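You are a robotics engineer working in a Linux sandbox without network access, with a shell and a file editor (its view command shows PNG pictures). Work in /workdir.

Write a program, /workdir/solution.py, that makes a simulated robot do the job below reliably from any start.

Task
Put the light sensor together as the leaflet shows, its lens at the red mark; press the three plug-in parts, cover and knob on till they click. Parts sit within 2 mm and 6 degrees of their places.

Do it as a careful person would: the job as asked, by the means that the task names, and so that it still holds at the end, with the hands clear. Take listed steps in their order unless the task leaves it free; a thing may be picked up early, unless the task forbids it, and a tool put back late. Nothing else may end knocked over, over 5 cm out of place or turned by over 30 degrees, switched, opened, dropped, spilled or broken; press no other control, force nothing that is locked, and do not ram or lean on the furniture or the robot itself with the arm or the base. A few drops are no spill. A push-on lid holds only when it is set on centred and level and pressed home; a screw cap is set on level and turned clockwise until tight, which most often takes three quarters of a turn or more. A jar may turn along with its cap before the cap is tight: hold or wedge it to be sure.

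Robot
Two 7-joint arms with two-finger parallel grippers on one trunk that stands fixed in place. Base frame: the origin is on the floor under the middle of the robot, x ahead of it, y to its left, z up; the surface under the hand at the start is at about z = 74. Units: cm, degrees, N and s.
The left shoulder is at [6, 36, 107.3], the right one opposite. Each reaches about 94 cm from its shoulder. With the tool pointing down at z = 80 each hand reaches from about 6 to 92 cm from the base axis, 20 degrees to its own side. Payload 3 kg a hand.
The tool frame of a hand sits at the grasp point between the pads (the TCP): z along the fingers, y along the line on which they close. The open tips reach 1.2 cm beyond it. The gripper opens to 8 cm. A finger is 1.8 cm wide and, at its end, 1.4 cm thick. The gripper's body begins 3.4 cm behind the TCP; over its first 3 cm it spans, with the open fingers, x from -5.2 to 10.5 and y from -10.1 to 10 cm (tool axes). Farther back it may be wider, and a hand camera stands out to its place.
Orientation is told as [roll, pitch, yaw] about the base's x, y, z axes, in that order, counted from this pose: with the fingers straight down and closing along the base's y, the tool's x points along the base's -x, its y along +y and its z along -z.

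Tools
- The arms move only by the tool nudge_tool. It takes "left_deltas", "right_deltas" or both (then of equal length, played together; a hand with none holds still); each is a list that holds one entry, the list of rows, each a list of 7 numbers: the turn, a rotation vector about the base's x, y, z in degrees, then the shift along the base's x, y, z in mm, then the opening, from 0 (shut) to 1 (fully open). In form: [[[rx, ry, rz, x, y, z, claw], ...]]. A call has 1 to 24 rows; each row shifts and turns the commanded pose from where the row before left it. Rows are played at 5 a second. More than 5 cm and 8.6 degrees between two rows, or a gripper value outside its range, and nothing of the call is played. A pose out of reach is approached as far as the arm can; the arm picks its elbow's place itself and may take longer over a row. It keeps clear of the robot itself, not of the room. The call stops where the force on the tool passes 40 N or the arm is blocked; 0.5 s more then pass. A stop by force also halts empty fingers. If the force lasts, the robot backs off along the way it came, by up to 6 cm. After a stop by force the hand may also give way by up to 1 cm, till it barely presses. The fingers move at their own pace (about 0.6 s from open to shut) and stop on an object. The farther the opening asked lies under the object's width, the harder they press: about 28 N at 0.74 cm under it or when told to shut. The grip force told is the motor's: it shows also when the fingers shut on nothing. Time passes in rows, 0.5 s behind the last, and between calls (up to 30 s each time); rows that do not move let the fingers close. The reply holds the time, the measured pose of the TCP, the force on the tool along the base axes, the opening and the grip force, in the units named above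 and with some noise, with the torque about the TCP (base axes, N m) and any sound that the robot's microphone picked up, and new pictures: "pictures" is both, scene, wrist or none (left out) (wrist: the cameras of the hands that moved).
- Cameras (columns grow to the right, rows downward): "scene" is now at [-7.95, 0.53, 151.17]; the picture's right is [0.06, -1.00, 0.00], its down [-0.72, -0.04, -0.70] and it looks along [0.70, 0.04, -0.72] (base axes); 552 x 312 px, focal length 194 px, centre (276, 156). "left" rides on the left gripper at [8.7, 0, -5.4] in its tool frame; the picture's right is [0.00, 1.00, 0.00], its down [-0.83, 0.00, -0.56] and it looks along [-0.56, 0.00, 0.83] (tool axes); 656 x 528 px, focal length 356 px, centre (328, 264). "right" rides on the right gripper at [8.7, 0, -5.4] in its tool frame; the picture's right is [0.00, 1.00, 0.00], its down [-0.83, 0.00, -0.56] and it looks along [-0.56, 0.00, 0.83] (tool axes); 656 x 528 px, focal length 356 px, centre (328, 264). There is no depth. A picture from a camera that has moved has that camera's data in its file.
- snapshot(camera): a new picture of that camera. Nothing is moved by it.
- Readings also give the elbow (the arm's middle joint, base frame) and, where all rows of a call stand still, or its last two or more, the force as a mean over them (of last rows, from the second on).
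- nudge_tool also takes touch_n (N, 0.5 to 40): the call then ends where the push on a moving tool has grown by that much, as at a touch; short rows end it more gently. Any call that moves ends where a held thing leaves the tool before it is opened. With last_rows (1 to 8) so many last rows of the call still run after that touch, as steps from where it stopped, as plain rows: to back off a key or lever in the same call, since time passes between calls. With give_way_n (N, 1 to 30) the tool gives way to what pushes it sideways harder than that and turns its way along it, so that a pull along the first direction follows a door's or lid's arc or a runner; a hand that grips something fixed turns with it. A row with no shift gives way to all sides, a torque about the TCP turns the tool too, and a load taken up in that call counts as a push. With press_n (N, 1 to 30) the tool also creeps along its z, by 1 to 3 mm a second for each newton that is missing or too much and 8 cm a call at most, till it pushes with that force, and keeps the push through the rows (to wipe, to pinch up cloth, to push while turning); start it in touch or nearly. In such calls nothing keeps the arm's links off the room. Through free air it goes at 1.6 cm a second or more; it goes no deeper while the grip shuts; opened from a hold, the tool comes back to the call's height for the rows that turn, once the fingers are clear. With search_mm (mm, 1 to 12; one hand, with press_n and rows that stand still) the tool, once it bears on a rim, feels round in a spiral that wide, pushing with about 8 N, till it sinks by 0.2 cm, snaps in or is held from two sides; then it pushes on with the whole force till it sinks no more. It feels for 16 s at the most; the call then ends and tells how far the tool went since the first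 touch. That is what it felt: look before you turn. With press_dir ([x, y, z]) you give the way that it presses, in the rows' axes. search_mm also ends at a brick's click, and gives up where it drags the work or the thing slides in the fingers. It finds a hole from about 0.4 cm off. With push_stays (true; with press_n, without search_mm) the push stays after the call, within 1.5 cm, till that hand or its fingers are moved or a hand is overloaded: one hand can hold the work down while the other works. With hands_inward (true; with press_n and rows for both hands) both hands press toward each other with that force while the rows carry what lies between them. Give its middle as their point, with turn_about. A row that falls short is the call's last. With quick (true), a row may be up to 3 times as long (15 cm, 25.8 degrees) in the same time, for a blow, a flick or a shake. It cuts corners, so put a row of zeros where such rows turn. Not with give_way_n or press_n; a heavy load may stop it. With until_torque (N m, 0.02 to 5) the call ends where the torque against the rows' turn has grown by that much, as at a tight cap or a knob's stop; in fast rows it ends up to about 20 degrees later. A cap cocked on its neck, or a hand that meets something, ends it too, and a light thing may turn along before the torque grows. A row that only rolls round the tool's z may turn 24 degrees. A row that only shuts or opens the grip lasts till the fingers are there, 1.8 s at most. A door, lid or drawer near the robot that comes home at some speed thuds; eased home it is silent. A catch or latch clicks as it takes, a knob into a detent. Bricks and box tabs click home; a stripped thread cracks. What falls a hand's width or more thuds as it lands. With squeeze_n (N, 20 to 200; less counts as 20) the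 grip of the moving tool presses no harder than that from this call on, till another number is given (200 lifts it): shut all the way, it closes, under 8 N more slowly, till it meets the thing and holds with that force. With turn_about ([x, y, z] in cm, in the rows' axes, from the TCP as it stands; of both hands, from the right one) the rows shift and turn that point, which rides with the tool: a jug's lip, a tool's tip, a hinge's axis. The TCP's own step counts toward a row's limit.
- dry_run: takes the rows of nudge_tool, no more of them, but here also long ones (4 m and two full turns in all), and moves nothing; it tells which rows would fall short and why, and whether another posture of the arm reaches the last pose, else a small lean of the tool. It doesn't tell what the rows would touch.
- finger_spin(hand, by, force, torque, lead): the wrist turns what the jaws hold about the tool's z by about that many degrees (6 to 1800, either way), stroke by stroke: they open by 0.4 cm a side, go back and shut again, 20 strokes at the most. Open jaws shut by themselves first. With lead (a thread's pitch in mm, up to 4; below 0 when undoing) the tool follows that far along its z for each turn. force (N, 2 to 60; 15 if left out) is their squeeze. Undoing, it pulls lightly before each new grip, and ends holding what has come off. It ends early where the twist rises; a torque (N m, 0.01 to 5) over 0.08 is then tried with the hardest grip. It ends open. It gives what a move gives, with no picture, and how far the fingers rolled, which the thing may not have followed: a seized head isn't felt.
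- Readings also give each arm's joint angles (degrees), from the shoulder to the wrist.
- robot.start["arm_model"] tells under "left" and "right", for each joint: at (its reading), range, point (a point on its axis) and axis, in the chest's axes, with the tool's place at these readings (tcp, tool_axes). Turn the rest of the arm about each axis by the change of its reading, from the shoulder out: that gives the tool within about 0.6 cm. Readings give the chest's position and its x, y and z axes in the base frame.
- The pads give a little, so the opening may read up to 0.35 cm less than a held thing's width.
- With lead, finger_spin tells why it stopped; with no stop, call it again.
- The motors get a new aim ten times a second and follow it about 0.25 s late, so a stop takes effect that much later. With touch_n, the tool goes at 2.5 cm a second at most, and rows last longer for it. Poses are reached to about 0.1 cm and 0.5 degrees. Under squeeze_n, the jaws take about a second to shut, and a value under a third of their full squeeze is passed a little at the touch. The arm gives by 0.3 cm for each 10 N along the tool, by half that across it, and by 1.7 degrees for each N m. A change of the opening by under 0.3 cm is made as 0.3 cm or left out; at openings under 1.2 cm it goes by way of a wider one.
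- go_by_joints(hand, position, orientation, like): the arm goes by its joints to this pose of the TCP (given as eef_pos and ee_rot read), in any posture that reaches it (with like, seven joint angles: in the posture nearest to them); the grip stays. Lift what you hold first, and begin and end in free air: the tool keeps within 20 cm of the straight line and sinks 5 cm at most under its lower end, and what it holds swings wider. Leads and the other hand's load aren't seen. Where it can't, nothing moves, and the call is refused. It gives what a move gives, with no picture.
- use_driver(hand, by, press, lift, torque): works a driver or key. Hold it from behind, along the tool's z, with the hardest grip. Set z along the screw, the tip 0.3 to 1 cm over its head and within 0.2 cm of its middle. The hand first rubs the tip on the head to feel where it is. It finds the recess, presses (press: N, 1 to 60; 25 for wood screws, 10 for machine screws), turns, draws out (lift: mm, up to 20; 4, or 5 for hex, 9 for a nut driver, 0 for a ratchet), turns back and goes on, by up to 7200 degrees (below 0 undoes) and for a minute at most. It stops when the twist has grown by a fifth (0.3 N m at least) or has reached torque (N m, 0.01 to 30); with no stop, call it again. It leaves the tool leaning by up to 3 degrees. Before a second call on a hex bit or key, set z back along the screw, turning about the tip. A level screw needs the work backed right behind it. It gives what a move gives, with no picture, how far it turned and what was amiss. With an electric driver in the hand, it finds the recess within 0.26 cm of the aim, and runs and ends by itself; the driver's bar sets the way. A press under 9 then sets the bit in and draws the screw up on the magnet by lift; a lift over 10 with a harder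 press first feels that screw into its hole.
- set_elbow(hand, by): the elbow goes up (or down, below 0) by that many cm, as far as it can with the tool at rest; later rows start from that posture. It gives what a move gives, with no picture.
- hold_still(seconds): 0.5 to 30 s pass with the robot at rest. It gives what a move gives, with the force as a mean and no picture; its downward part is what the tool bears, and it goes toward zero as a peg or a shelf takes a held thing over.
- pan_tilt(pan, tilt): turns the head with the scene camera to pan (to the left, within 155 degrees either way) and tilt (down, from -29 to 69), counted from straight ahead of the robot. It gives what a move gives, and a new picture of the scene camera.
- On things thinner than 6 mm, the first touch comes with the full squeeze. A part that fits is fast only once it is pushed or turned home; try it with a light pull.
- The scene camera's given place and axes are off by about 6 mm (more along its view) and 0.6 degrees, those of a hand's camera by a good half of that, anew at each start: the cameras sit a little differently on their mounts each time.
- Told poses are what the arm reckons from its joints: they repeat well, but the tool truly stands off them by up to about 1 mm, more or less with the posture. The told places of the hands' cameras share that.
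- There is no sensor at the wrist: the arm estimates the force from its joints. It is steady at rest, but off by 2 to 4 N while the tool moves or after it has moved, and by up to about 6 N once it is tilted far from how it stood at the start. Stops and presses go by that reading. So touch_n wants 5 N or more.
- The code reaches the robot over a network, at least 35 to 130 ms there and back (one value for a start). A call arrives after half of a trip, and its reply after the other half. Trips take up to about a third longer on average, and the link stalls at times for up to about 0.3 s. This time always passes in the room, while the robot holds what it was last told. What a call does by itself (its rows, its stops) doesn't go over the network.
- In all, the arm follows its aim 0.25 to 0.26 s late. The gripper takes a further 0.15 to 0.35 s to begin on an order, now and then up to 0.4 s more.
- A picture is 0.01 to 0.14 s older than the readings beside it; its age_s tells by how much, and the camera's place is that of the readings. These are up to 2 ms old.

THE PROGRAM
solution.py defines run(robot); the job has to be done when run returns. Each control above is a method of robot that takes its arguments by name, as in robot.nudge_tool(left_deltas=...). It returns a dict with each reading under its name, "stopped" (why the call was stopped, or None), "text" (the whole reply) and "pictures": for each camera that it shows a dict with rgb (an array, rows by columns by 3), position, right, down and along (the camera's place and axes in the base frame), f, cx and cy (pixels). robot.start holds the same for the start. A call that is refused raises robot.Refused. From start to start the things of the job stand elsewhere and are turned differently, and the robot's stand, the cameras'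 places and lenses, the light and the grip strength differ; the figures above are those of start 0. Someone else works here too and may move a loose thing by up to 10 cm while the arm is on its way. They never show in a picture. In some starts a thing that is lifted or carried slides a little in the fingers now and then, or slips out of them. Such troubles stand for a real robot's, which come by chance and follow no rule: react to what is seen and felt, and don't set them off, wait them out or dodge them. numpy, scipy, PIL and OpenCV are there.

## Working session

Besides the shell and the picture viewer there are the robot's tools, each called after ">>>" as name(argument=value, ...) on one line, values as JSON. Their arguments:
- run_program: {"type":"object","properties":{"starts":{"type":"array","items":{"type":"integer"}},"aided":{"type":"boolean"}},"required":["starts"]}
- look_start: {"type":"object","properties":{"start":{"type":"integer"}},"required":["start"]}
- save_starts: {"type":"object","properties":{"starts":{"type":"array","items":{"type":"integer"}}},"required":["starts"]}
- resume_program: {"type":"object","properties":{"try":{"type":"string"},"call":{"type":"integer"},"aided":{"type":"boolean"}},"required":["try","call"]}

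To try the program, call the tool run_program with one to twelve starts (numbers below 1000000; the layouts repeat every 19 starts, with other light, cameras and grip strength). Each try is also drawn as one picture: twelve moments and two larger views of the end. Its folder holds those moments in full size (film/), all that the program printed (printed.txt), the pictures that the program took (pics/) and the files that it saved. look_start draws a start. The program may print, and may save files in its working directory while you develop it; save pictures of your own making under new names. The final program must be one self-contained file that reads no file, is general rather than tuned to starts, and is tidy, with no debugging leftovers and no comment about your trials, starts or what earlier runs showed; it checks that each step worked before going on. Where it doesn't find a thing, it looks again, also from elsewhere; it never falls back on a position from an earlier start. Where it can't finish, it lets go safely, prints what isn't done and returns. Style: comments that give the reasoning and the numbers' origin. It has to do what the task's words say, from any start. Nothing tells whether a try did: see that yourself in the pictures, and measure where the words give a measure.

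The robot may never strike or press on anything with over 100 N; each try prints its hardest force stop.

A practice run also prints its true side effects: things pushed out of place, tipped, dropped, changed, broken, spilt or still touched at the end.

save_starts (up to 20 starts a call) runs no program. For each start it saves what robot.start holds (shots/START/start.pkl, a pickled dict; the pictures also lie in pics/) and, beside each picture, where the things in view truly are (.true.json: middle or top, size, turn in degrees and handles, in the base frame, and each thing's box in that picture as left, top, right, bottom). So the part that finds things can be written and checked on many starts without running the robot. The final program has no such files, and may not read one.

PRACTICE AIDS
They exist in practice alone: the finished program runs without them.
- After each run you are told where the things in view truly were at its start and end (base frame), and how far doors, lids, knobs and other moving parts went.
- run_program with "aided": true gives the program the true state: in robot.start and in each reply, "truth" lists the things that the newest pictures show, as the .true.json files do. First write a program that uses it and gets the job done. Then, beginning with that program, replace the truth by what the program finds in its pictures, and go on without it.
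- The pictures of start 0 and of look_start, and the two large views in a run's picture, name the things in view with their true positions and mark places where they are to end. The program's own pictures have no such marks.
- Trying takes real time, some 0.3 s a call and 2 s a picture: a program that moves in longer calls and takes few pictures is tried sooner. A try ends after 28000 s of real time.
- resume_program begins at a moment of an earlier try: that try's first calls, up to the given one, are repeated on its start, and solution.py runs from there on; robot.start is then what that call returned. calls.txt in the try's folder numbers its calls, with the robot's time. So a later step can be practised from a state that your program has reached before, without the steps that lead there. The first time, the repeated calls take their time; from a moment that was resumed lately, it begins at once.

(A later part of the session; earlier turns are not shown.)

```bash
cd /workdir; wc -l src/*.py dev/*.py; cat src/00_head.py src/10_geometry.py src/20_shapes.py src/25_hand.py
```

```text
    13 src/00_head.py
   193 src/10_geometry.py
    96 src/20_shapes.py
    34 src/25_hand.py
    67 src/28_colour.py
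   275 src/30_view.py
   197 src/32_find.py
    85 src/40_arms.py
    76 src/42_relief.py
   101 src/44_grasps.py
   207 src/46_plan.py
   106 src/50_rig.py
   141 src/55_kit.py
   148 src/60_hands.py
   305 src/70_work.py
    10 dev/a1.py
     5 dev/a2.py
    13 dev/a3.py
     4 dev/a4.py
     9 dev/a5.py
    37 dev/ba.py
    29 dev/base.py
     5 dev/data.py
    15 dev/dbg.py
    14 dev/e1.py
    30 dev/e2.py
    31 dev/e3.py
    34 dev/e4.py
    42 dev/e5.py
    15 dev/e6.py
    64 dev/fit0.py
    19 dev/h1.py
    29 dev/kin0.py
    45 dev/lib.py
    28 dev/m1.py
    36 dev/m2.py
    15 dev/m3.py
    17 dev/m4.py
    12 dev/m5.py
    18 dev/m6.py
    15 dev/m7.py
    17 dev/ortho.py
    24 dev/p1.py
    30 dev/pm.py
    13 dev/sheet.py
    11 dev/show.py
     6 dev/sub.py
     5 dev/t1.py
    19 dev/t10.py
    10 dev/t11.py
    15 dev/t2.py
    12 dev/t3.py
    10 dev/t4.py
    18 dev/t5.py
    30 dev/t6.py
    21 dev/t7.py
    11 dev/t8.py
    27 dev/t9.py
    65 dev/tail.py
    16 dev/top.py
     5 dev/tt.py
     4 dev/up.py
    12 dev/v.py
  3016 total
import contextlib
import functools
import itertools
from typing import NamedTuple

import cv2
import numpy as np
from scipy.ndimage import gaussian_filter
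from scipy.spatial import ConvexHull
from scipy.spatial.transform import Rotation

HANDS = ("left", "right")
X, Y, Z = np.eye(3)


# --------------------------------------------------------------------------
# Poses (4 x 4 matrices, cm) and shapes (sets of convex solids)
# --------------------------------------------------------------------------

def pose(place=(0, 0, 0), axes=None):
    matrix = np.eye(4)
    matrix[:3, 3] = place
    if axes is not None:
        matrix[:3, :3] = axes
    return matrix


def turn(axis, degrees):
    return Rotation.from_rotvec(np.asarray(axis, float) * degrees, degrees=True).as_matrix()


def unit(vector):
    return vector / (np.linalg.norm(vector, axis=-1, keepdims=True) + 1e-12)


def inverse(matrix):
    return pose(-matrix[:3, :3].T @ matrix[:3, 3], matrix[:3, :3].T)


def apply(matrix, points):
    return np.asarray(points, float) @ matrix[:3, :3].T + matrix[:3, 3]


def shifted(matrix, shift):
    """The pose moved along the axes that it is given in."""
    return pose(shift) @ matrix


def turned_about(matrix, point, axes):
    return pose(point - axes @ point, axes) @ matrix


def from_twist(twist):
    """A small motion (shift, then rotation vector in radians) as a pose."""
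    return pose(twist[:3], Rotation.from_rotvec(twist[3:]).as_matrix())


def to_twist(matrix):
    return np.r_[matrix[:3, 3], Rotation.from_matrix(matrix[:3, :3]).as_rotvec()]


def adjoint(matrix):
    """Turns a twist given in the pose's own axes into the same twist in the outer axes."""
    axes = matrix[:3, :3]
    return np.block([[axes, np.cross(matrix[:3, 3], axes.T).T], [np.zeros((3, 3)), axes]])


def angle_between(a, b):
    """Degrees between the orientations of two poses."""
    return np.degrees(np.arccos(np.clip((np.trace(a[:3, :3].T @ b[:3, :3]) - 1) / 2, -1, 1)))


def tool_axes(along, closing):
    """The tool's axes from the way its fingers point and the line they close on."""
    along = unit(np.asarray(along, float))
    closing = unit(closing - along * (closing @ along))
    return np.column_stack([np.cross(closing, along), closing, along])


def spread_directions(count):
    """Unit vectors spread evenly over the sphere (a Fibonacci lattice)."""
    z = 1 - (2 * np.arange(count) + 1) / count
    around = np.arange(count) * np.pi * (3 - np.sqrt(5))
    return np.column_stack([np.sqrt(1 - z * z) * np.cos(around), np.sqrt(1 - z * z) * np.sin(around), z])


class Solid:
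    """A convex piece of one stuff; `rounding` is the radius of its edges."""

    def __init__(self, corners, stuff, rounding=0.0):
        self.corners, self.stuff, self.rounding = np.array(corners, float), stuff, rounding
        hull = ConvexHull(self.corners)
        _, first, face = np.unique(hull.equations.round(4) + 0.0, axis=0, return_index=True, return_inverse=True)
        face = face.ravel()
        self.planes = hull.equations[first]
        self.triangles = [(self.corners[t], self.planes[f, :3]) for t, f in zip(hull.simplices, face)]
        self.faces = []
        for f, plane in enumerate(self.planes):
            rim = self.corners[np.unique(hull.simplices[face == f])]
            spokes = rim - rim.mean(0)
            self.faces.append(rim[np.argsort(np.arctan2(np.cross(spokes[0], spokes) @ plane[:3], spokes @ spokes[0]))])
        self.edges = [(*np.delete(hull.simplices[i], k), face[i], face[j])
                      for i, row in enumerate(hull.neighbors) for k, j in enumerate(row)
                      if i < j and face[i] != face[j]]


def box(x, y, z, stuff, rounding=0.0):
    """Each extent is a pair (from, to), or one number for +- that much."""
    spans = [(-s, s) if np.isscalar(s) else s for s in (x, y, z)]
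    return Solid(list(itertools.product(*spans)), stuff, rounding)


def stack(levels, stuff):
    """A centred prism along z through the levels (half x, half y, z)."""
    return Solid([(i * x, j * y, z) for x, y, z in levels for i in (-1, 1) for j in (-1, 1)], stuff)


def rod(axis, foot, levels, stuff, sides=20, twist=0):
    """A round piece through the levels (radius, distance from `foot` along `axis`)."""
    across = unit(np.cross(axis, X if abs(axis[0]) < 0.5 else Y))
    ring = np.array([turn(axis, twist + 360 * k / sides) @ across for k in range(sides)])
    return Solid(np.vstack([np.array(foot) + radius * ring + h * axis for radius, h in levels]), stuff)


def frame(x, y, half_x, half_y, wall, z, stuff):
    """Four walls round a rectangular opening with its middle at (x, y)."""
    return ([box((x - half_x - wall, x + half_x + wall), (y + s * half_y, y + s * (half_y + wall)), z, stuff)
             for s in (-1, 1)]
            + [box((x + s * half_x, x + s * (half_x + wall)), (y - half_y, y + half_y), z, stuff) for s in (-1, 1)])


class Shape:
    """Convex solids, with points along their edges for fitting them to pictures."""

    def __init__(self, solids, spacing=0.15):
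        self.solids, self.spacing = solids, spacing
        self.planes = np.vstack([s.planes for s in solids]).astype(np.float32)
        self.first_plane = np.cumsum([0] + [len(s.planes) for s in solids[:-1]])
        self.corners = np.vstack([s.corners for s in solids])
        self.low, self.high = self.corners.min(0), self.corners.max(0)
        self.middle = (self.low + self.high) / 2
        self.radius = np.linalg.norm(self.corners - self.middle, axis=1).max()
        self.stuffs = sorted({s.stuff for s in solids})
        self._sample_edges(spacing)

    def _sample_edges(self, spacing):
        rows, offset = [], 0
        for solid in self.solids:
            for a, b, i, j in solid.edges:
                length = np.linalg.norm(solid.corners[b] - solid.corners[a])
                count = max(1, int(length / spacing))
                rows += [(a + offset, b + offset, (k + 0.5) / count, solid.rounding,
                          self.stuffs.index(solid.stuff), *solid.planes[i, :3], *solid.planes[j, :3])
                         for k in range(count)]
            offset += len(solid.corners)
        rows = np.array(rows)
        a, b = self.corners[rows[:, 0].astype(int)], self.corners[rows[:, 1].astype(int)]
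        points, one, two = a + rows[:, 2:3] * (b - a), rows[:, 5:8], rows[:, 8:11]
        # An edge doesn't show where a neighbouring solid carries one of its faces straight on.
        lean = (one * two).sum(1, keepdims=True)
        past_one, past_two = unit(two - lean * one), unit(one - lean * two)
        keep, sharp = self.distance(points) > -0.004, lean[:, 0] < 0.85
        for normal, past in ((one, past_one), (two, past_two)):
            keep &= ~(sharp & (self.distance(points + 0.03 * past - 0.01 * normal) < 0)
                      & (self.distance(points + 0.03 * past + 0.01 * normal) > 0))
        self.edge_rows = rows[keep]
        self.edge_points, self.edge_ways = points[keep], unit(b - a)[keep]
        self.edge_normals = one[keep], two[keep]
        self.edge_rounding, self.edge_stuff = rows[keep, 3:4], rows[keep, 4].astype(int)
        self.edge_sharp = sharp[keep]

    def distance(self, points):
        """How far points lie outside (below 0: inside); too small, never too large, near corners."""
        depth = points.astype(np.float32) @ self.planes[:, :3].T + self.planes[:, 3]
        return np.maximum.reduceat(depth, self.first_plane, axis=1).min(1)

    def hides(self, points, eye, shrink=0.012):
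        """Whether the line from each point to the eye passes through the shape."""
        hidden = np.zeros(len(points), bool)
        ray = eye - points
        along = np.clip(((self.middle - points) * ray).sum(1) / (ray * ray).sum(1), 0, 1)
        near = np.linalg.norm(points + along[:, None] * ray - self.middle, axis=1) < self.radius
        if near.any():
            start = points[near].astype(np.float32) @ self.planes[:, :3].T + (self.planes[:, 3] + shrink)
            slope = ray[near].astype(np.float32) @ self.planes[:, :3].T + np.float32(1e-9)
            cut = -start / slope
            enter = np.maximum.reduceat(np.where(slope < 0, cut, 0), self.first_plane, axis=1)
            leave = np.minimum.reduceat(np.where(slope > 0, cut, 1), self.first_plane, axis=1)
            hidden[near] = (np.maximum(enter, 0) < np.minimum(leave, 1)).any(1)
        return hidden

    def surface(self, spacing):
        """Points over the outer surface: places, normals, areas and the index of their stuff."""
        rows = []
        for solid in self.solids:
            for (a, b, c), normal in solid.triangles:
                area = np.linalg.norm(np.cross(b - a, c - a)) / 2
                count = max(1, int(round(area / spacing ** 2)))
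                # The plastic-number lattice, folded into the triangle, covers it evenly.
                u = (1 / 3 + np.arange(count)[:, None] * np.array([0.754878, 0.569840])) % 1
                u = np.where(u.sum(1, keepdims=True) > 1, 1 - u, u)
                rows += [(*p, *normal, area / count, self.stuffs.index(solid.stuff))
                         for p in a + u[:, :1] * (b - a) + u[:, 1:] * (c - a)]
        rows = np.array(rows)
        rows = rows[self.distance(rows[:, :3] + 0.003 * rows[:, 3:6]) > 0]
        return rows[:, :3], rows[:, 3:6], rows[:, 6], rows[:, 7].astype(int)


# --------------------------------------------------------------------------
# The kit. Sizes are in cm, measured by fitting these solids to close-up
# pictures from several sides. Every thing has the axes that it has in the
# finished sensor: x across, y along it toward the red mark, z up from its
# underside. So each seat is a plain shift from the base.
# --------------------------------------------------------------------------

TABLE_HEIGHT = 74.0  # as the task gives it; pictures then put it right
TRAY_HALF, TRAY_THICKNESS, LEAFLET_HALF = (11.0, 25.0), 0.8, 21.0
PINS = ((-1.625, 3.7), (1.625, -2.2))
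SOCKETS = {"relay": (2.48, 0.54, 0.79), "fuse": (-1.55, 0.79, 0.19), "plug": (-3.3, 0.84, 0.39)}  # y, half sizes
SIGNS = (-1, 1)
SLAB = stack([(11.01, 25.03, -TRAY_THICKNESS), (11.01, 25.03, -0.11), (10.75, 24.77, 0)], "tray")


def tray_solids():
    """The kit board with the nest of the base and the holders that the parts came in."""
    solids = [SLAB] + frame(0, 0, 2.68, 5.575, 0.775, (0, 0.75), "grey")
    for y, (_, half_x, half_y) in zip((-10.5, -15.8, -21.1), SOCKETS.values()):
        solids += frame(4.5, y, half_x + 0.03, half_y + 0.03, 0.275, (0, 0.46), "grey")
    for x, side in itertools.product((-4.0, 4.5), SIGNS):
        solids += [box((x + side * inner, x + side * 2.29), y, (0, 1.395), "grey")
                   for inner, y in ((1.42, (19.84, 20.28)), (2.01, (20.28, 20.72)), (1.42, (20.72, 21.16)))]
    return solids + [box((2.73, 6.28), (y - 0.27, y + 0.27), (0, 0.75), "grey") for y in (9.78, 15.24)]


def base_solids():
    """Floor, red mark, low walls, ledges for the board, slotted posts and two pins."""
    solids = [box(2.6, 5.5, (0, 0.25), "grey"), box(1.1, (3.0, 4.4), (0.25, 0.265), "red")]
    for s in SIGNS:
        solids += [box((s * 2.31, s * 2.6), 5.5, (0.25, 1.35), "grey"),
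                   box((s * 1.86, s * 2.31), 4.0, (0.25, 0.75), "grey")]
        solids += [box((s * inner, s * 2.245), (t * y0, t * y1), (0.25, 3.77), "grey") for t in SIGNS
                   for inner, y0, y1 in ((1.615, 4.515, 4.81), (2.0, 4.81, 5.2), (1.615, 5.2, 5.5))]
    return solids + [rod(Z, (x, y, 0), [(0.2, 0.25), (0.2, 1.2), (0.12, 1.45)], "grey", 12) for x, y in PINS]


def board_solids():
    """The circuit board: trimmer with its shaft, three sockets, two holes for the pins."""
    solids = [box(2.2, 4.3, (0, 0.16), "board"), box(0.7, 0.7, (0.16, 2.36), "blue", 0.06),
              rod(Z, (0, 0, 0), [(0.3, 2.36), (0.3, 4.05), (0.2, 4.2)], "metal", 16)]
    for y, half_x, half_y in SOCKETS.values():
        solids += frame(0, y, half_x, half_y, 0.18, (0.16, 0.76), "dark")
    return solids + [rod(Z, (x, y, 0), [(0.25, 0.1), (0.25, 0.175)], "hole", 12) for x, y in PINS]


def plug_in_solids(name, half_x, half_y, top, stuff, foot_stuff):
    """A rounded body on a chamfered foot, 0.04 smaller all round than its socket."""
    x, y = SOCKETS[name][1] - 0.04, SOCKETS[name][2] - 0.04
    return [box(half_x, half_y, (0.6, top), stuff, 0.07),
            stack([(x - 0.07, y - 0.07, 0), (x, y, 0.15), (x, y, 0.6)], foot_stuff)]


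def panel_plate(stuff):
    return stack([(1.86, 0.07, 0), (1.94, 0.148, 0.15), (1.94, 0.148, 3.46)], stuff)


def cover_solids():
    """Lid with the hole for the shaft, and two walls, each with a label."""
    return ([box(2.6, 5.5, (2.42, 2.67), "blue"), rod(Z, (0, 0, 0), [(0.4, 2.6), (0.4, 2.685)], "hole")]
            + [box((s * 2.6, s * 2.615), 1.82, (0.53, 1.96), "white") for s in SIGNS]
            + [box((s * 2.31, s * 2.6), 5.5, (0, 2.42), "blue") for s in SIGNS])


BOSS = (0, 0, 1.79)  # where the lens and the connector stand on their plates: a little above the middle
SHAPES = {
    "tray": Shape(tray_solids(), 0.25),
    "base": Shape(base_solids(), 0.2),
    "board": Shape(board_solids()),
    "relay": Shape(plug_in_solids("relay", 0.74, 0.995, 2.3, "orange", "dark"), 0.1),
    "fuse": Shape(plug_in_solids("fuse", 0.95, 0.25, 1.9, "yellow", "metal"), 0.1),
    "plug": Shape(plug_in_solids("plug", 1.01, 0.55, 2.1, "green", "dark")
                  + [rod(Z, (x, 0, 0), [(0.17, 2.05), (0.17, 2.11)], "metal", 8) for x in (-0.75, -0.25, 0.25, 0.75)], 0.1),
    "lens panel": Shape([panel_plate("red"), rod(Y, BOSS, [(1.11, 0.148), (1.11, 0.69), (1.05, 0.745)], "dark", 24),
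                         rod(Y, BOSS, [(0.96, 0.745), (0.7, 0.84), (0.35, 0.9)], "red")], 0.12),
    "socket panel": Shape([panel_plate("slate"), rod(-Y, BOSS, [(0.913, 0.148), (0.913, 0.445)], "metal", 6, 30),
                           rod(-Y, BOSS, [(0.61, 0.445), (0.61, 1.445)], "metal", 16),
                           rod(-Y, BOSS, [(0.455, 1.35), (0.455, 1.455)], "hole", 12)], 0.12),
    "cover": Shape(cover_solids(), 0.25),
    "knob": Shape([rod(Z, (0, 0, 0), [(0.81, 0), (0.81, 1.2), (0.74, 1.3)], "dark"),
                   rod(Z, (0, 0, 0), [(0.56, 1.3), (0.56, 1.315)], "white")], 0.1),
}
# The leaflet's card leans back from its foot. Only that foot is measured, so the card is taken wider than it is.
LEAFLET = Shape([Solid([(x, s * (LEAFLET_HALF + 4), z) for s in SIGNS
                        for x, z in ((-0.3, 0), (13.7, 26.5), (19.3, 26.5), (19.3, 0))], "print")], 5)
LEAFLET_FOOT = Shape([Solid([(x, s * 17, z) for s in SIGNS for x, z in ((0, 0), (0.02, 0.05), (0.1, 0))], "print")], 0.5)
# Other things lie on the table well to the sides of the kit board; the hands stay above this guess at them.
BYSTANDERS = Shape([box(40, (s * 35, s * 70), (-1, 9), "print") for s in SIGNS], 20)
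# The leaflet's order, and where each part goes in the base's axes.
SEATS = {"board": (0, 0, 0.75), **{name: (0, y, 0.91) for name, (y, _, _) in SOCKETS.items()},
         "lens panel": (0, 5.005, 0.25), "socket panel": (0, -5.005, 0.25), "cover": (0, 0, 1.35), "knob": (0, 0, 4.1)}
# The turns that leave a part looking and fitting the same.
TWIN_STEPS = {"relay": 180, "fuse": 180, "plug": 180, "cover": 180, "knob": 15}
TWINS = {name: [turn(Z, yaw) for yaw in range(0, 360, TWIN_STEPS.get(name, 360))] for name in SHAPES}


# The hand in its tool's axes, from the task's figures and from pictures of it.
DOWN = np.diag([-1.0, 1.0, -1.0])  # the tool's axes at roll, pitch, yaw = 0
CAMERA = pose((8.66, 0, -5.34), np.column_stack([Y, unit(np.array([-0.827, 0, -0.562])),
                                                 unit(np.array([-0.562, 0, 0.827]))]))
TIP, PAD_BACK, PAD_HALF = 1.2, -0.61, 0.88  # where a pad ends and begins along z; half its width


def finger_solids():
    """One finger, with y counted outward from its pad's face."""
    def piece(levels, stuff):
        return Solid([(s * half, y, z) for z, half, inner, outer in levels for s in SIGNS for y in (inner, outer)], stuff)
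    return [piece([(TIP, 0.6, 0, 1.4), (0.97, PAD_HALF, 0, 1.45), (PAD_BACK, PAD_HALF, 0, 1.45)], "dark"),
            piece([(PAD_BACK, 0.93, 0.8, 1.55), (-1.7, 1.0, 1.4, 2.25), (-3.4, 1.05, 1.4, 2.6)], "grey")]


FINGER = Shape(finger_solids(), 0.2)
PALM = Shape([box(2.1, 10.3, (-12, -3.4), "grey"), box((-5.25, -2), 1.8, (-9, -4.5), "dark"),
              box((-7.5, 0), 7.5, (-16, -10.5), "grey"), rod(Z, (0, 0, 0), [(4.5, -20), (4.5, -10)], "grey", 12),
              box((2, 7), 0.6, (-10, -6.5), "dark"), box((7, 10.5), 1.4, (-8, -4.3), "dark")], 3)
# The lines on a finger that its own camera sees sharply, each from one end to the other.
FINGER_LINES = np.array([[(0.93, 0.15, -0.576), (0.93, 0.85, -0.576)], [(0.93, 0.94, -0.576), (0.893, 0.956, 0.97)],
                         [(0.893, 0.15, 0.97), (0.893, 1.45, 0.97)], [(0.93, 1.433, -0.576), (0.893, 1.449, 0.97)],
                         [(-0.85, 0.1, -0.576), (-0.85, 0.82, -0.576)], [(0.93, 0.82, -0.576), (-0.85, 0.82, -0.576)]])


def finger_poses(opening):
    return [pose(Y * opening / 2), pose(-Y * opening / 2, turn(Z, 180))]


def told_tool(reading, hand):
    axes = Rotation.from_euler("xyz", reading[hand + "_ee_rot"], degrees=True).as_matrix()
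    return pose(reading[hand + "_eef_pos"], axes @ DOWN)
```

```bash
cd /workdir; cat src/40_arms.py src/42_relief.py src/44_grasps.py
```

```text
# --------------------------------------------------------------------------
# The arms' geometry
# --------------------------------------------------------------------------

class Arm:
    """Forward and inverse kinematics from robot.start["arm_model"], for many poses at once."""

    def __init__(self, start, hand):
        model = start["arm_model"][hand]
        chest = pose(start["chest position"], np.array(start["chest axes"]).T)
        self.at = np.array(model["at"])
        self.points = apply(chest, model["point"])
        self.axes = unit(np.array(model["axis"]) @ chest[:3, :3].T)
        self.crosses = np.array([np.cross(np.eye(3), axis) for axis in self.axes])
        self.tool = chest @ pose(model["tcp"], Rotation.from_matrix(np.array(model["tool_axes"]).T).as_matrix())
        # Some room is left at each end for the straight moves that follow a planned posture;
        # the elbow stays a little bent, and joint 6 where the hand's camera is clear of the forearm.
        self.low, self.high = np.array(model["range"]).T + np.array([[6], [-6]])
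        self.low[3], self.low[5] = 25, 8
        # Elbow up and the wrist straight: the middle of the postures that suit a table.
        self.easy = np.array([15, 30, 0, 100, 0, 70, -45.0])
        self.leeway = np.array([90, 90, 60, 110, 130, 85, 170.0])

    def forward(self, joints):
        """The tool's poses, and a point on each joint's axis with the axis."""
        angles = np.radians(np.atleast_2d(joints) - self.at)[:, :, None, None]
        turns = np.eye(3) + np.sin(angles) * self.crosses + (1 - np.cos(angles)) * (self.crosses @ self.crosses)
        axes, shift = np.tile(np.eye(3), (len(turns), 1, 1)), np.zeros((len(turns), 3))
        points, ways = [], []
        for j in range(7):
            points.append(axes @ self.points[j] + shift)
            ways.append(axes @ self.axes[j])
            axes = axes @ turns[:, j]
            shift = points[-1] - axes @ self.points[j]
        tools = np.tile(np.eye(4), (len(turns), 1, 1))
        tools[:, :3, :3], tools[:, :3, 3] = axes @ self.tool[:3, :3], axes @ self.tool[:3, 3] + shift
        return tools, np.stack(points, 1), np.stack(ways, 1)

    def solve(self, tools, joints, rounds=36, ease=0.25):
        """Damped least squares from the given joints; the spare joint drifts toward the easy posture."""
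        joints = np.array(joints, float)
        for step in range(rounds):
            now, points, ways = self.forward(joints)
            spin = Rotation.from_matrix(tools[:, :3, :3] @ now[:, :3, :3].transpose(0, 2, 1)).as_rotvec()
            error = np.hstack([(tools[:, :3, 3] - now[:, :3, 3]) / 30, spin])  # 30 cm count as a radian
            jacobian = np.concatenate([np.cross(ways, now[:, None, :3, 3] - points) / 30, ways], 2).transpose(0, 2, 1)
            free = np.ones_like(joints)
            drift = -ease * (step < rounds - 8) * self._strain(joints, 3)
            for _ in range(2):  # a joint that would run into its limit is left out of the second try
                held = jacobian * free[:, None]
                rest = error - (held @ drift[..., None])[..., 0]
                pull = np.linalg.solve(held @ held.transpose(0, 2, 1) + 4e-4 * np.eye(6), rest[..., None])
                change = free * drift + (held.transpose(0, 2, 1) @ pull)[..., 0]
                free = free * ~(((joints <= self.low) & (change < 0)) | ((joints >= self.high) & (change > 0)))
            change *= np.minimum(1, 0.4 / (np.abs(change).max(1, keepdims=True) + 1e-9))
            joints = np.clip(joints + np.degrees(change), self.low, self.high)
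        return joints, np.linalg.norm(error, axis=1) < 0.003

    def _strain(self, joints, power):
        return ((joints - self.easy) / self.leeway) ** power

    def postures(self, tools, now=None):
        """The best posture for each tool pose and its cost (infinite: out of reach)."""
        tools = np.asarray(tools)
        seeds = [self.easy + [0, 0, 0, 0, wrist, 0, roll] for wrist, roll in ((0, -100), (0, 100), (80, -60), (80, 90))]
        seeds = np.array(seeds + ([] if now is None else [now]))
        joints, reached = self.solve(np.repeat(tools, len(seeds), 0), np.tile(seeds, (len(tools), 1)))
        room = np.minimum(joints - self.low, self.high - joints)
        cost = self._strain(joints, 4).sum(1) + (np.maximum(0, 1 - room / 15) ** 2).sum(1)
        if now is not None:
            cost += np.abs(joints - now).max(1) / 300
        cost = np.where(reached, cost, np.inf).reshape(len(tools), -1)
        best = cost.argmin(1)
        return joints.reshape(len(tools), -1, 7)[np.arange(len(tools)), best], cost.min(1)

    def balls(self, joints):
        """Balls that wrap the arm from the shoulder to the flange: centres and radii."""
        tools, points, _ = self.forward(joints)
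        shoulder, elbow, wrist = points[:, 1], points[:, 3], points[:, 5]
        centres = [shoulder + t * (elbow - shoulder) for t in (0, 0.33, 0.67, 1)]
        centres += [elbow + t * (wrist - elbow) for t in (0.25, 0.5, 0.75, 1)]
        centres += [tools[:, :3, 3] - back * tools[:, :3, 2] for back in (23, 15)]
        return np.stack(centres, 1), np.array([11, 9, 10, 11, 9, 8, 10, 10, 6.5, 6.5])


# --------------------------------------------------------------------------
# Room for the hands. They always come from above, so a map of heights will do.
# --------------------------------------------------------------------------

class Relief:
    """How high the bodies stand over a square of the table, `half` cm each way from `middle`."""

    def __init__(self, bodies, table, middle, half, cell):
        self.corner, self.cell, self.count = np.array(middle[:2]) - half, cell, int(2 * half / cell)
        self.heights, self.maps = np.full((self.count, self.count), table, np.float32), {}
        for shape, place in bodies:
            for solid in shape.solids:
                for face, normal in zip(solid.faces, solid.planes[:, :3] @ place[:3, :3].T):
                    if normal[2] > 0.01:
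                        self._draw_face(apply(place, face), normal)

    def _draw_face(self, rim, normal):
        cells = (rim[:, :2] - self.corner) / self.cell
        (i0, j0), (i1, j1) = np.clip([cells.min(0), cells.max(0) + 2], 0, self.count).astype(int)
        if i1 > i0 and j1 > j0:
            mask = np.zeros((i1 - i0, j1 - j0), np.uint8)
            cv2.fillConvexPoly(mask, np.rint((cells - (i0, j0))[:, ::-1] * 16).astype(np.int32), 1, shift=4)
            along = normal[0] * (np.arange(i0, i1)[:, None] - cells[0, 0]) + normal[1] * (np.arange(j0, j1) - cells[0, 1])
            heights = np.minimum(rim[0, 2] - along * self.cell / normal[2], rim[:, 2].max())
            self.heights[i0:i1, j0:j1] = np.maximum(self.heights[i0:i1, j0:j1], heights * mask)

    def under(self, points, margin=0.0):
        """The greatest height within `margin` of each point."""
        if margin not in self.maps:
            size = 2 * int(round(margin / self.cell)) + 1
            self.maps[margin] = cv2.dilate(self.heights, cv2.getStructuringElement(cv2.MORPH_ELLIPSE, (size, size)))
        i, j = (np.clip(((points[..., k] - np.float32(self.corner[k])) / self.cell + 0.5).astype(np.int32),
                        0, self.count - 1) for k in (0, 1))
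        return self.maps[margin].take(i * self.count + j)

    def lift(self, points, margin):
        """How far each set of points has to rise to be clear (below 0: how far it may sink)."""
        return (self.under(points, margin) - points[..., 2]).max(-1)


def skin(shape, spacing):
    """Points all over a shape, its corners first."""
    return np.vstack([shape.corners, shape.edge_points, shape.surface(spacing)[0]]).astype(np.float32)


def carried(poses, points):
    """The same points, or a set of its own, for each of many poses."""
    poses = poses.astype(np.float32)
    return points @ poses[:, :3, :3].transpose(0, 2, 1) + poses[:, None, :3, 3]


# The room that a finger passes through on its way in along the tool's z, with y counted from the pad's face.
PAD_THICKNESS = 1.45
SWEEP = Shape([box(PAD_HALF, (0, PAD_THICKNESS), (PAD_BACK, TIP), "dark"),
               Solid([(s * half, y, z) for z, half, outer in ((PAD_BACK, 0.93, 1.55), (-1.7, 1.0, 2.25), (-3.4, 1.05, 2.6))
                      for s in SIGNS for y in (0, outer)], "grey")], 0.25)
SWEEP_SKIN, PALM_SKIN = skin(SWEEP, 0.45), skin(Shape(PALM.solids, 1.5), 2.2)


def finger_points(widths, gaps, points=SWEEP_SKIN):
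    """For each width, points of the room that both fingers need to open from it by the gap on each side."""
    points = np.tile(points, (len(widths), 1, 1))
    points[..., 1] += np.c_[widths] / 2 + np.reshape(gaps, (-1, 1)) * np.minimum(points[..., 1] / PAD_THICKNESS, 1)
    return np.hstack([points, points * np.float32([1, -1, 1])])


def finger_distance(points, widths, gaps):
    """How far the nearest of each set of points (in the tool's axes) lies from that room."""
    folded = points.copy()
    folded[..., 1] = np.abs(points[..., 1]) - np.c_[widths] / 2
    folded[..., 1] -= np.clip(folded[..., 1] - PAD_THICKNESS / 2, 0, np.reshape(gaps, (-1, 1)))
    folded = folded.reshape(-1, 3).T
    distances = [(s.planes[:, :3].astype(np.float32) @ folded + s.planes[:, 3:].astype(np.float32)).max(0) for s in SWEEP.solids]
    return np.minimum(*distances).reshape(points.shape[:2]).min(1)


# --------------------------------------------------------------------------
# Grasps. A clamp is a pair of opposite faces; a grasp is a pose of the tool
# on it, in the part's own axes.
# --------------------------------------------------------------------------

def flats(middle, half, closings):
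    """The clamps of a box: their axes (y across the two faces) and their half sizes along these."""
    turns = [tool_axes(Z if name != "z" else X, np.eye(3)["xyz".index(name)]) for name in closings]
    return [(pose(middle, axes), np.abs(axes.T) @ half) for axes in turns]


def rounds(middle, axis, radius, half_length, step):
    """The clamps of a cylinder. It touches along a line, which counts as 0.6 cm wide so that it lies well on the pad."""
    return [(pose(middle, turn(axis, angle) @ tool_axes(axis, X)), np.array([0.3, radius, half_length]))
            for angle in range(0, 180, step)]


def plug_in_clamps(name):
    body, foot = (solid.corners.max(0) for solid in SHAPES[name].solids[:2])
    return (flats((0, 0, (body[2] + foot[2]) / 2), body - Z * (body[2] + foot[2]) / 2, "xy")
            + flats((0, 0, 0.36), foot - Z * 0.36, "xy") + flats((0, 0, body[2] / 2), (*foot[:2] - 0.05, body[2] / 2), "z"))


PLATE_CLAMPS = flats((0, 0, 1.8), (1.94, 0.148, 1.66), "xy") + flats((0, 0, 1.73), (1.9, 0.12, 1.73), "z")
CLAMPS = {
    "board": flats((0, 0, 1.26), (0.7, 0.7, 1.1), "xy") + flats((0, 0, 0.08), (2.2, 4.3, 0.08), "x"),
    **{name: plug_in_clamps(name) for name in SOCKETS},
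    "lens panel": PLATE_CLAMPS + rounds(BOSS + 0.43 * Y, Y, 1.11, 0.28, 15),
    "socket panel": PLATE_CLAMPS + rounds(BOSS - 0.95 * Y, Y, 0.61, 0.5, 30) + flats(BOSS - 0.65 * Y, (0.4, 0.8, 0.4), "y"),
    "cover": flats((0, 0, 1.335), (2.6, 5.5, 1.335), "x"),
    "knob": rounds((0, 0, 0.6), Z, 0.81, 0.6, 15) + flats((0, 0, 0.655), (0.55, 0.55, 0.655), "z"),
}
# `way` numbers the tool's orientations; `gap` is how far each finger opens beyond the width;
# `twin` says which of TWINS the part is seated as; `short` how far the hand has to stop short of its aim.
GRASP = np.dtype([("tool", float, (4, 4)), ("clamp", float, (4, 4)), ("half", float, 3), ("width", float), ("way", int),
                  ("gap", float), ("twin", int), ("short", float), ("cost", float)])
# The part of a pad that is trusted to hold, in cells of 0.1 cm.
PAD = np.array([(x, 0, z) for x in np.arange(-0.75, 0.8, 0.1) for z in np.arange(TIP - 0.1, PAD_BACK + 0.08, -0.1)], np.float32)


def inverses(poses):
    return np.linalg.inv(poses)


def backed(tools, distances):
    """Tool poses drawn back along their own z."""
    tools = tools.copy()
    tools[..., :3, 3] -= tools[..., :3, 2] * np.asarray(distances)[..., None]
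    return tools


def grip_cost(name, grasps):
    """Low for a wide patch of pad on the faces, near the part's middle; infinite for too small a patch."""
    local = carried(inverses(grasps["clamp"]) @ grasps["tool"], PAD)[..., ::2]
    cover = np.clip((grasps["half"][:, None, ::2] - np.abs(local)) / 0.1 + 0.5, 0, 1).prod(-1)
    area = cover.sum(1) * 0.01 + 1e-6
    patch = carried(grasps["tool"], (cover @ PAD * 0.01 / area[:, None])[:, None].astype(np.float32))[:, 0]
    lever = np.linalg.norm(patch - SHAPES[name].middle, axis=1)
    return np.where(area > 0.1, 0.2 / area + 0.02 * lever ** 2, np.inf), patch


@functools.cache
def all_grasps(name):
    """Each clamp from every side, 15 degrees apart, at several depths and offsets, where the part itself leaves room."""
    shape, found = SHAPES[name], []
    points = np.vstack([shape.corners, shape.surface(max(0.2, shape.radius / 14))[0]]).astype(np.float32)
    for way, ((clamp, half), angle) in enumerate(itertools.product(CLAMPS[name], range(0, 360, 15))):
        axes = turn(Y, angle)
        wide, _, deep = np.abs(axes.T) @ half
        places = [(aside, 0, depth - deep - TIP) for aside in np.linspace(-1, 1, 17) * (wide + 0.55)
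                  for depth in (0.45, 0.55, 0.65, 0.8, 1.0, 1.3, 1.65) if depth < 2 * deep + 0.5]
        grasps = np.zeros(len(places), GRASP)
        grasps["tool"] = clamp @ pose(axes=axes)
        grasps["tool"][:, :3, 3] += np.array(places) @ grasps["tool"][0, :3, :3].T
        grasps["clamp"], grasps["half"], grasps["width"], grasps["way"] = clamp, half, 2 * half[1], 2 * way
        local = apply(inverse(clamp @ pose(axes=axes)), points)
        beside = local[np.abs(local[:, 1]) > half[1] + 0.04]
        x, z = (beside[:, k] - np.array(places)[:, k:k + 1] for k in (0, 2))
        free = ~((np.abs(x) < PAD_HALF + 0.08) & (z < TIP + 0.04)).any(1)
        found.append(grasps[free & (local[:, 2].min() - np.array(places)[:, 2] > -3.1)])
    grasps = np.concatenate(found)
    grasps["cost"] = grip_cost(name, grasps)[0]
    return grasps[np.isfinite(grasps["cost"])]


def either_way_round(grasps):
    """The fingers fit the same with the camera on the other side."""
    other = grasps.copy()
    other["tool"], other["way"] = other["tool"] @ pose(axes=turn(Z, 180)), other["way"] + 1
    return np.concatenate([grasps, other])


def cheapest(grasps, count):
    """The best so many for each way of the tool, best first."""
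    grasps = grasps[np.isfinite(grasps["cost"])]
    grasps = grasps[np.argsort(grasps["cost"], kind="stable")]
    order = np.argsort(grasps["way"], kind="stable")
    ways = grasps["way"][order]
    return grasps[np.sort(order[np.arange(len(ways)) - np.searchsorted(ways, ways) < count])]
```

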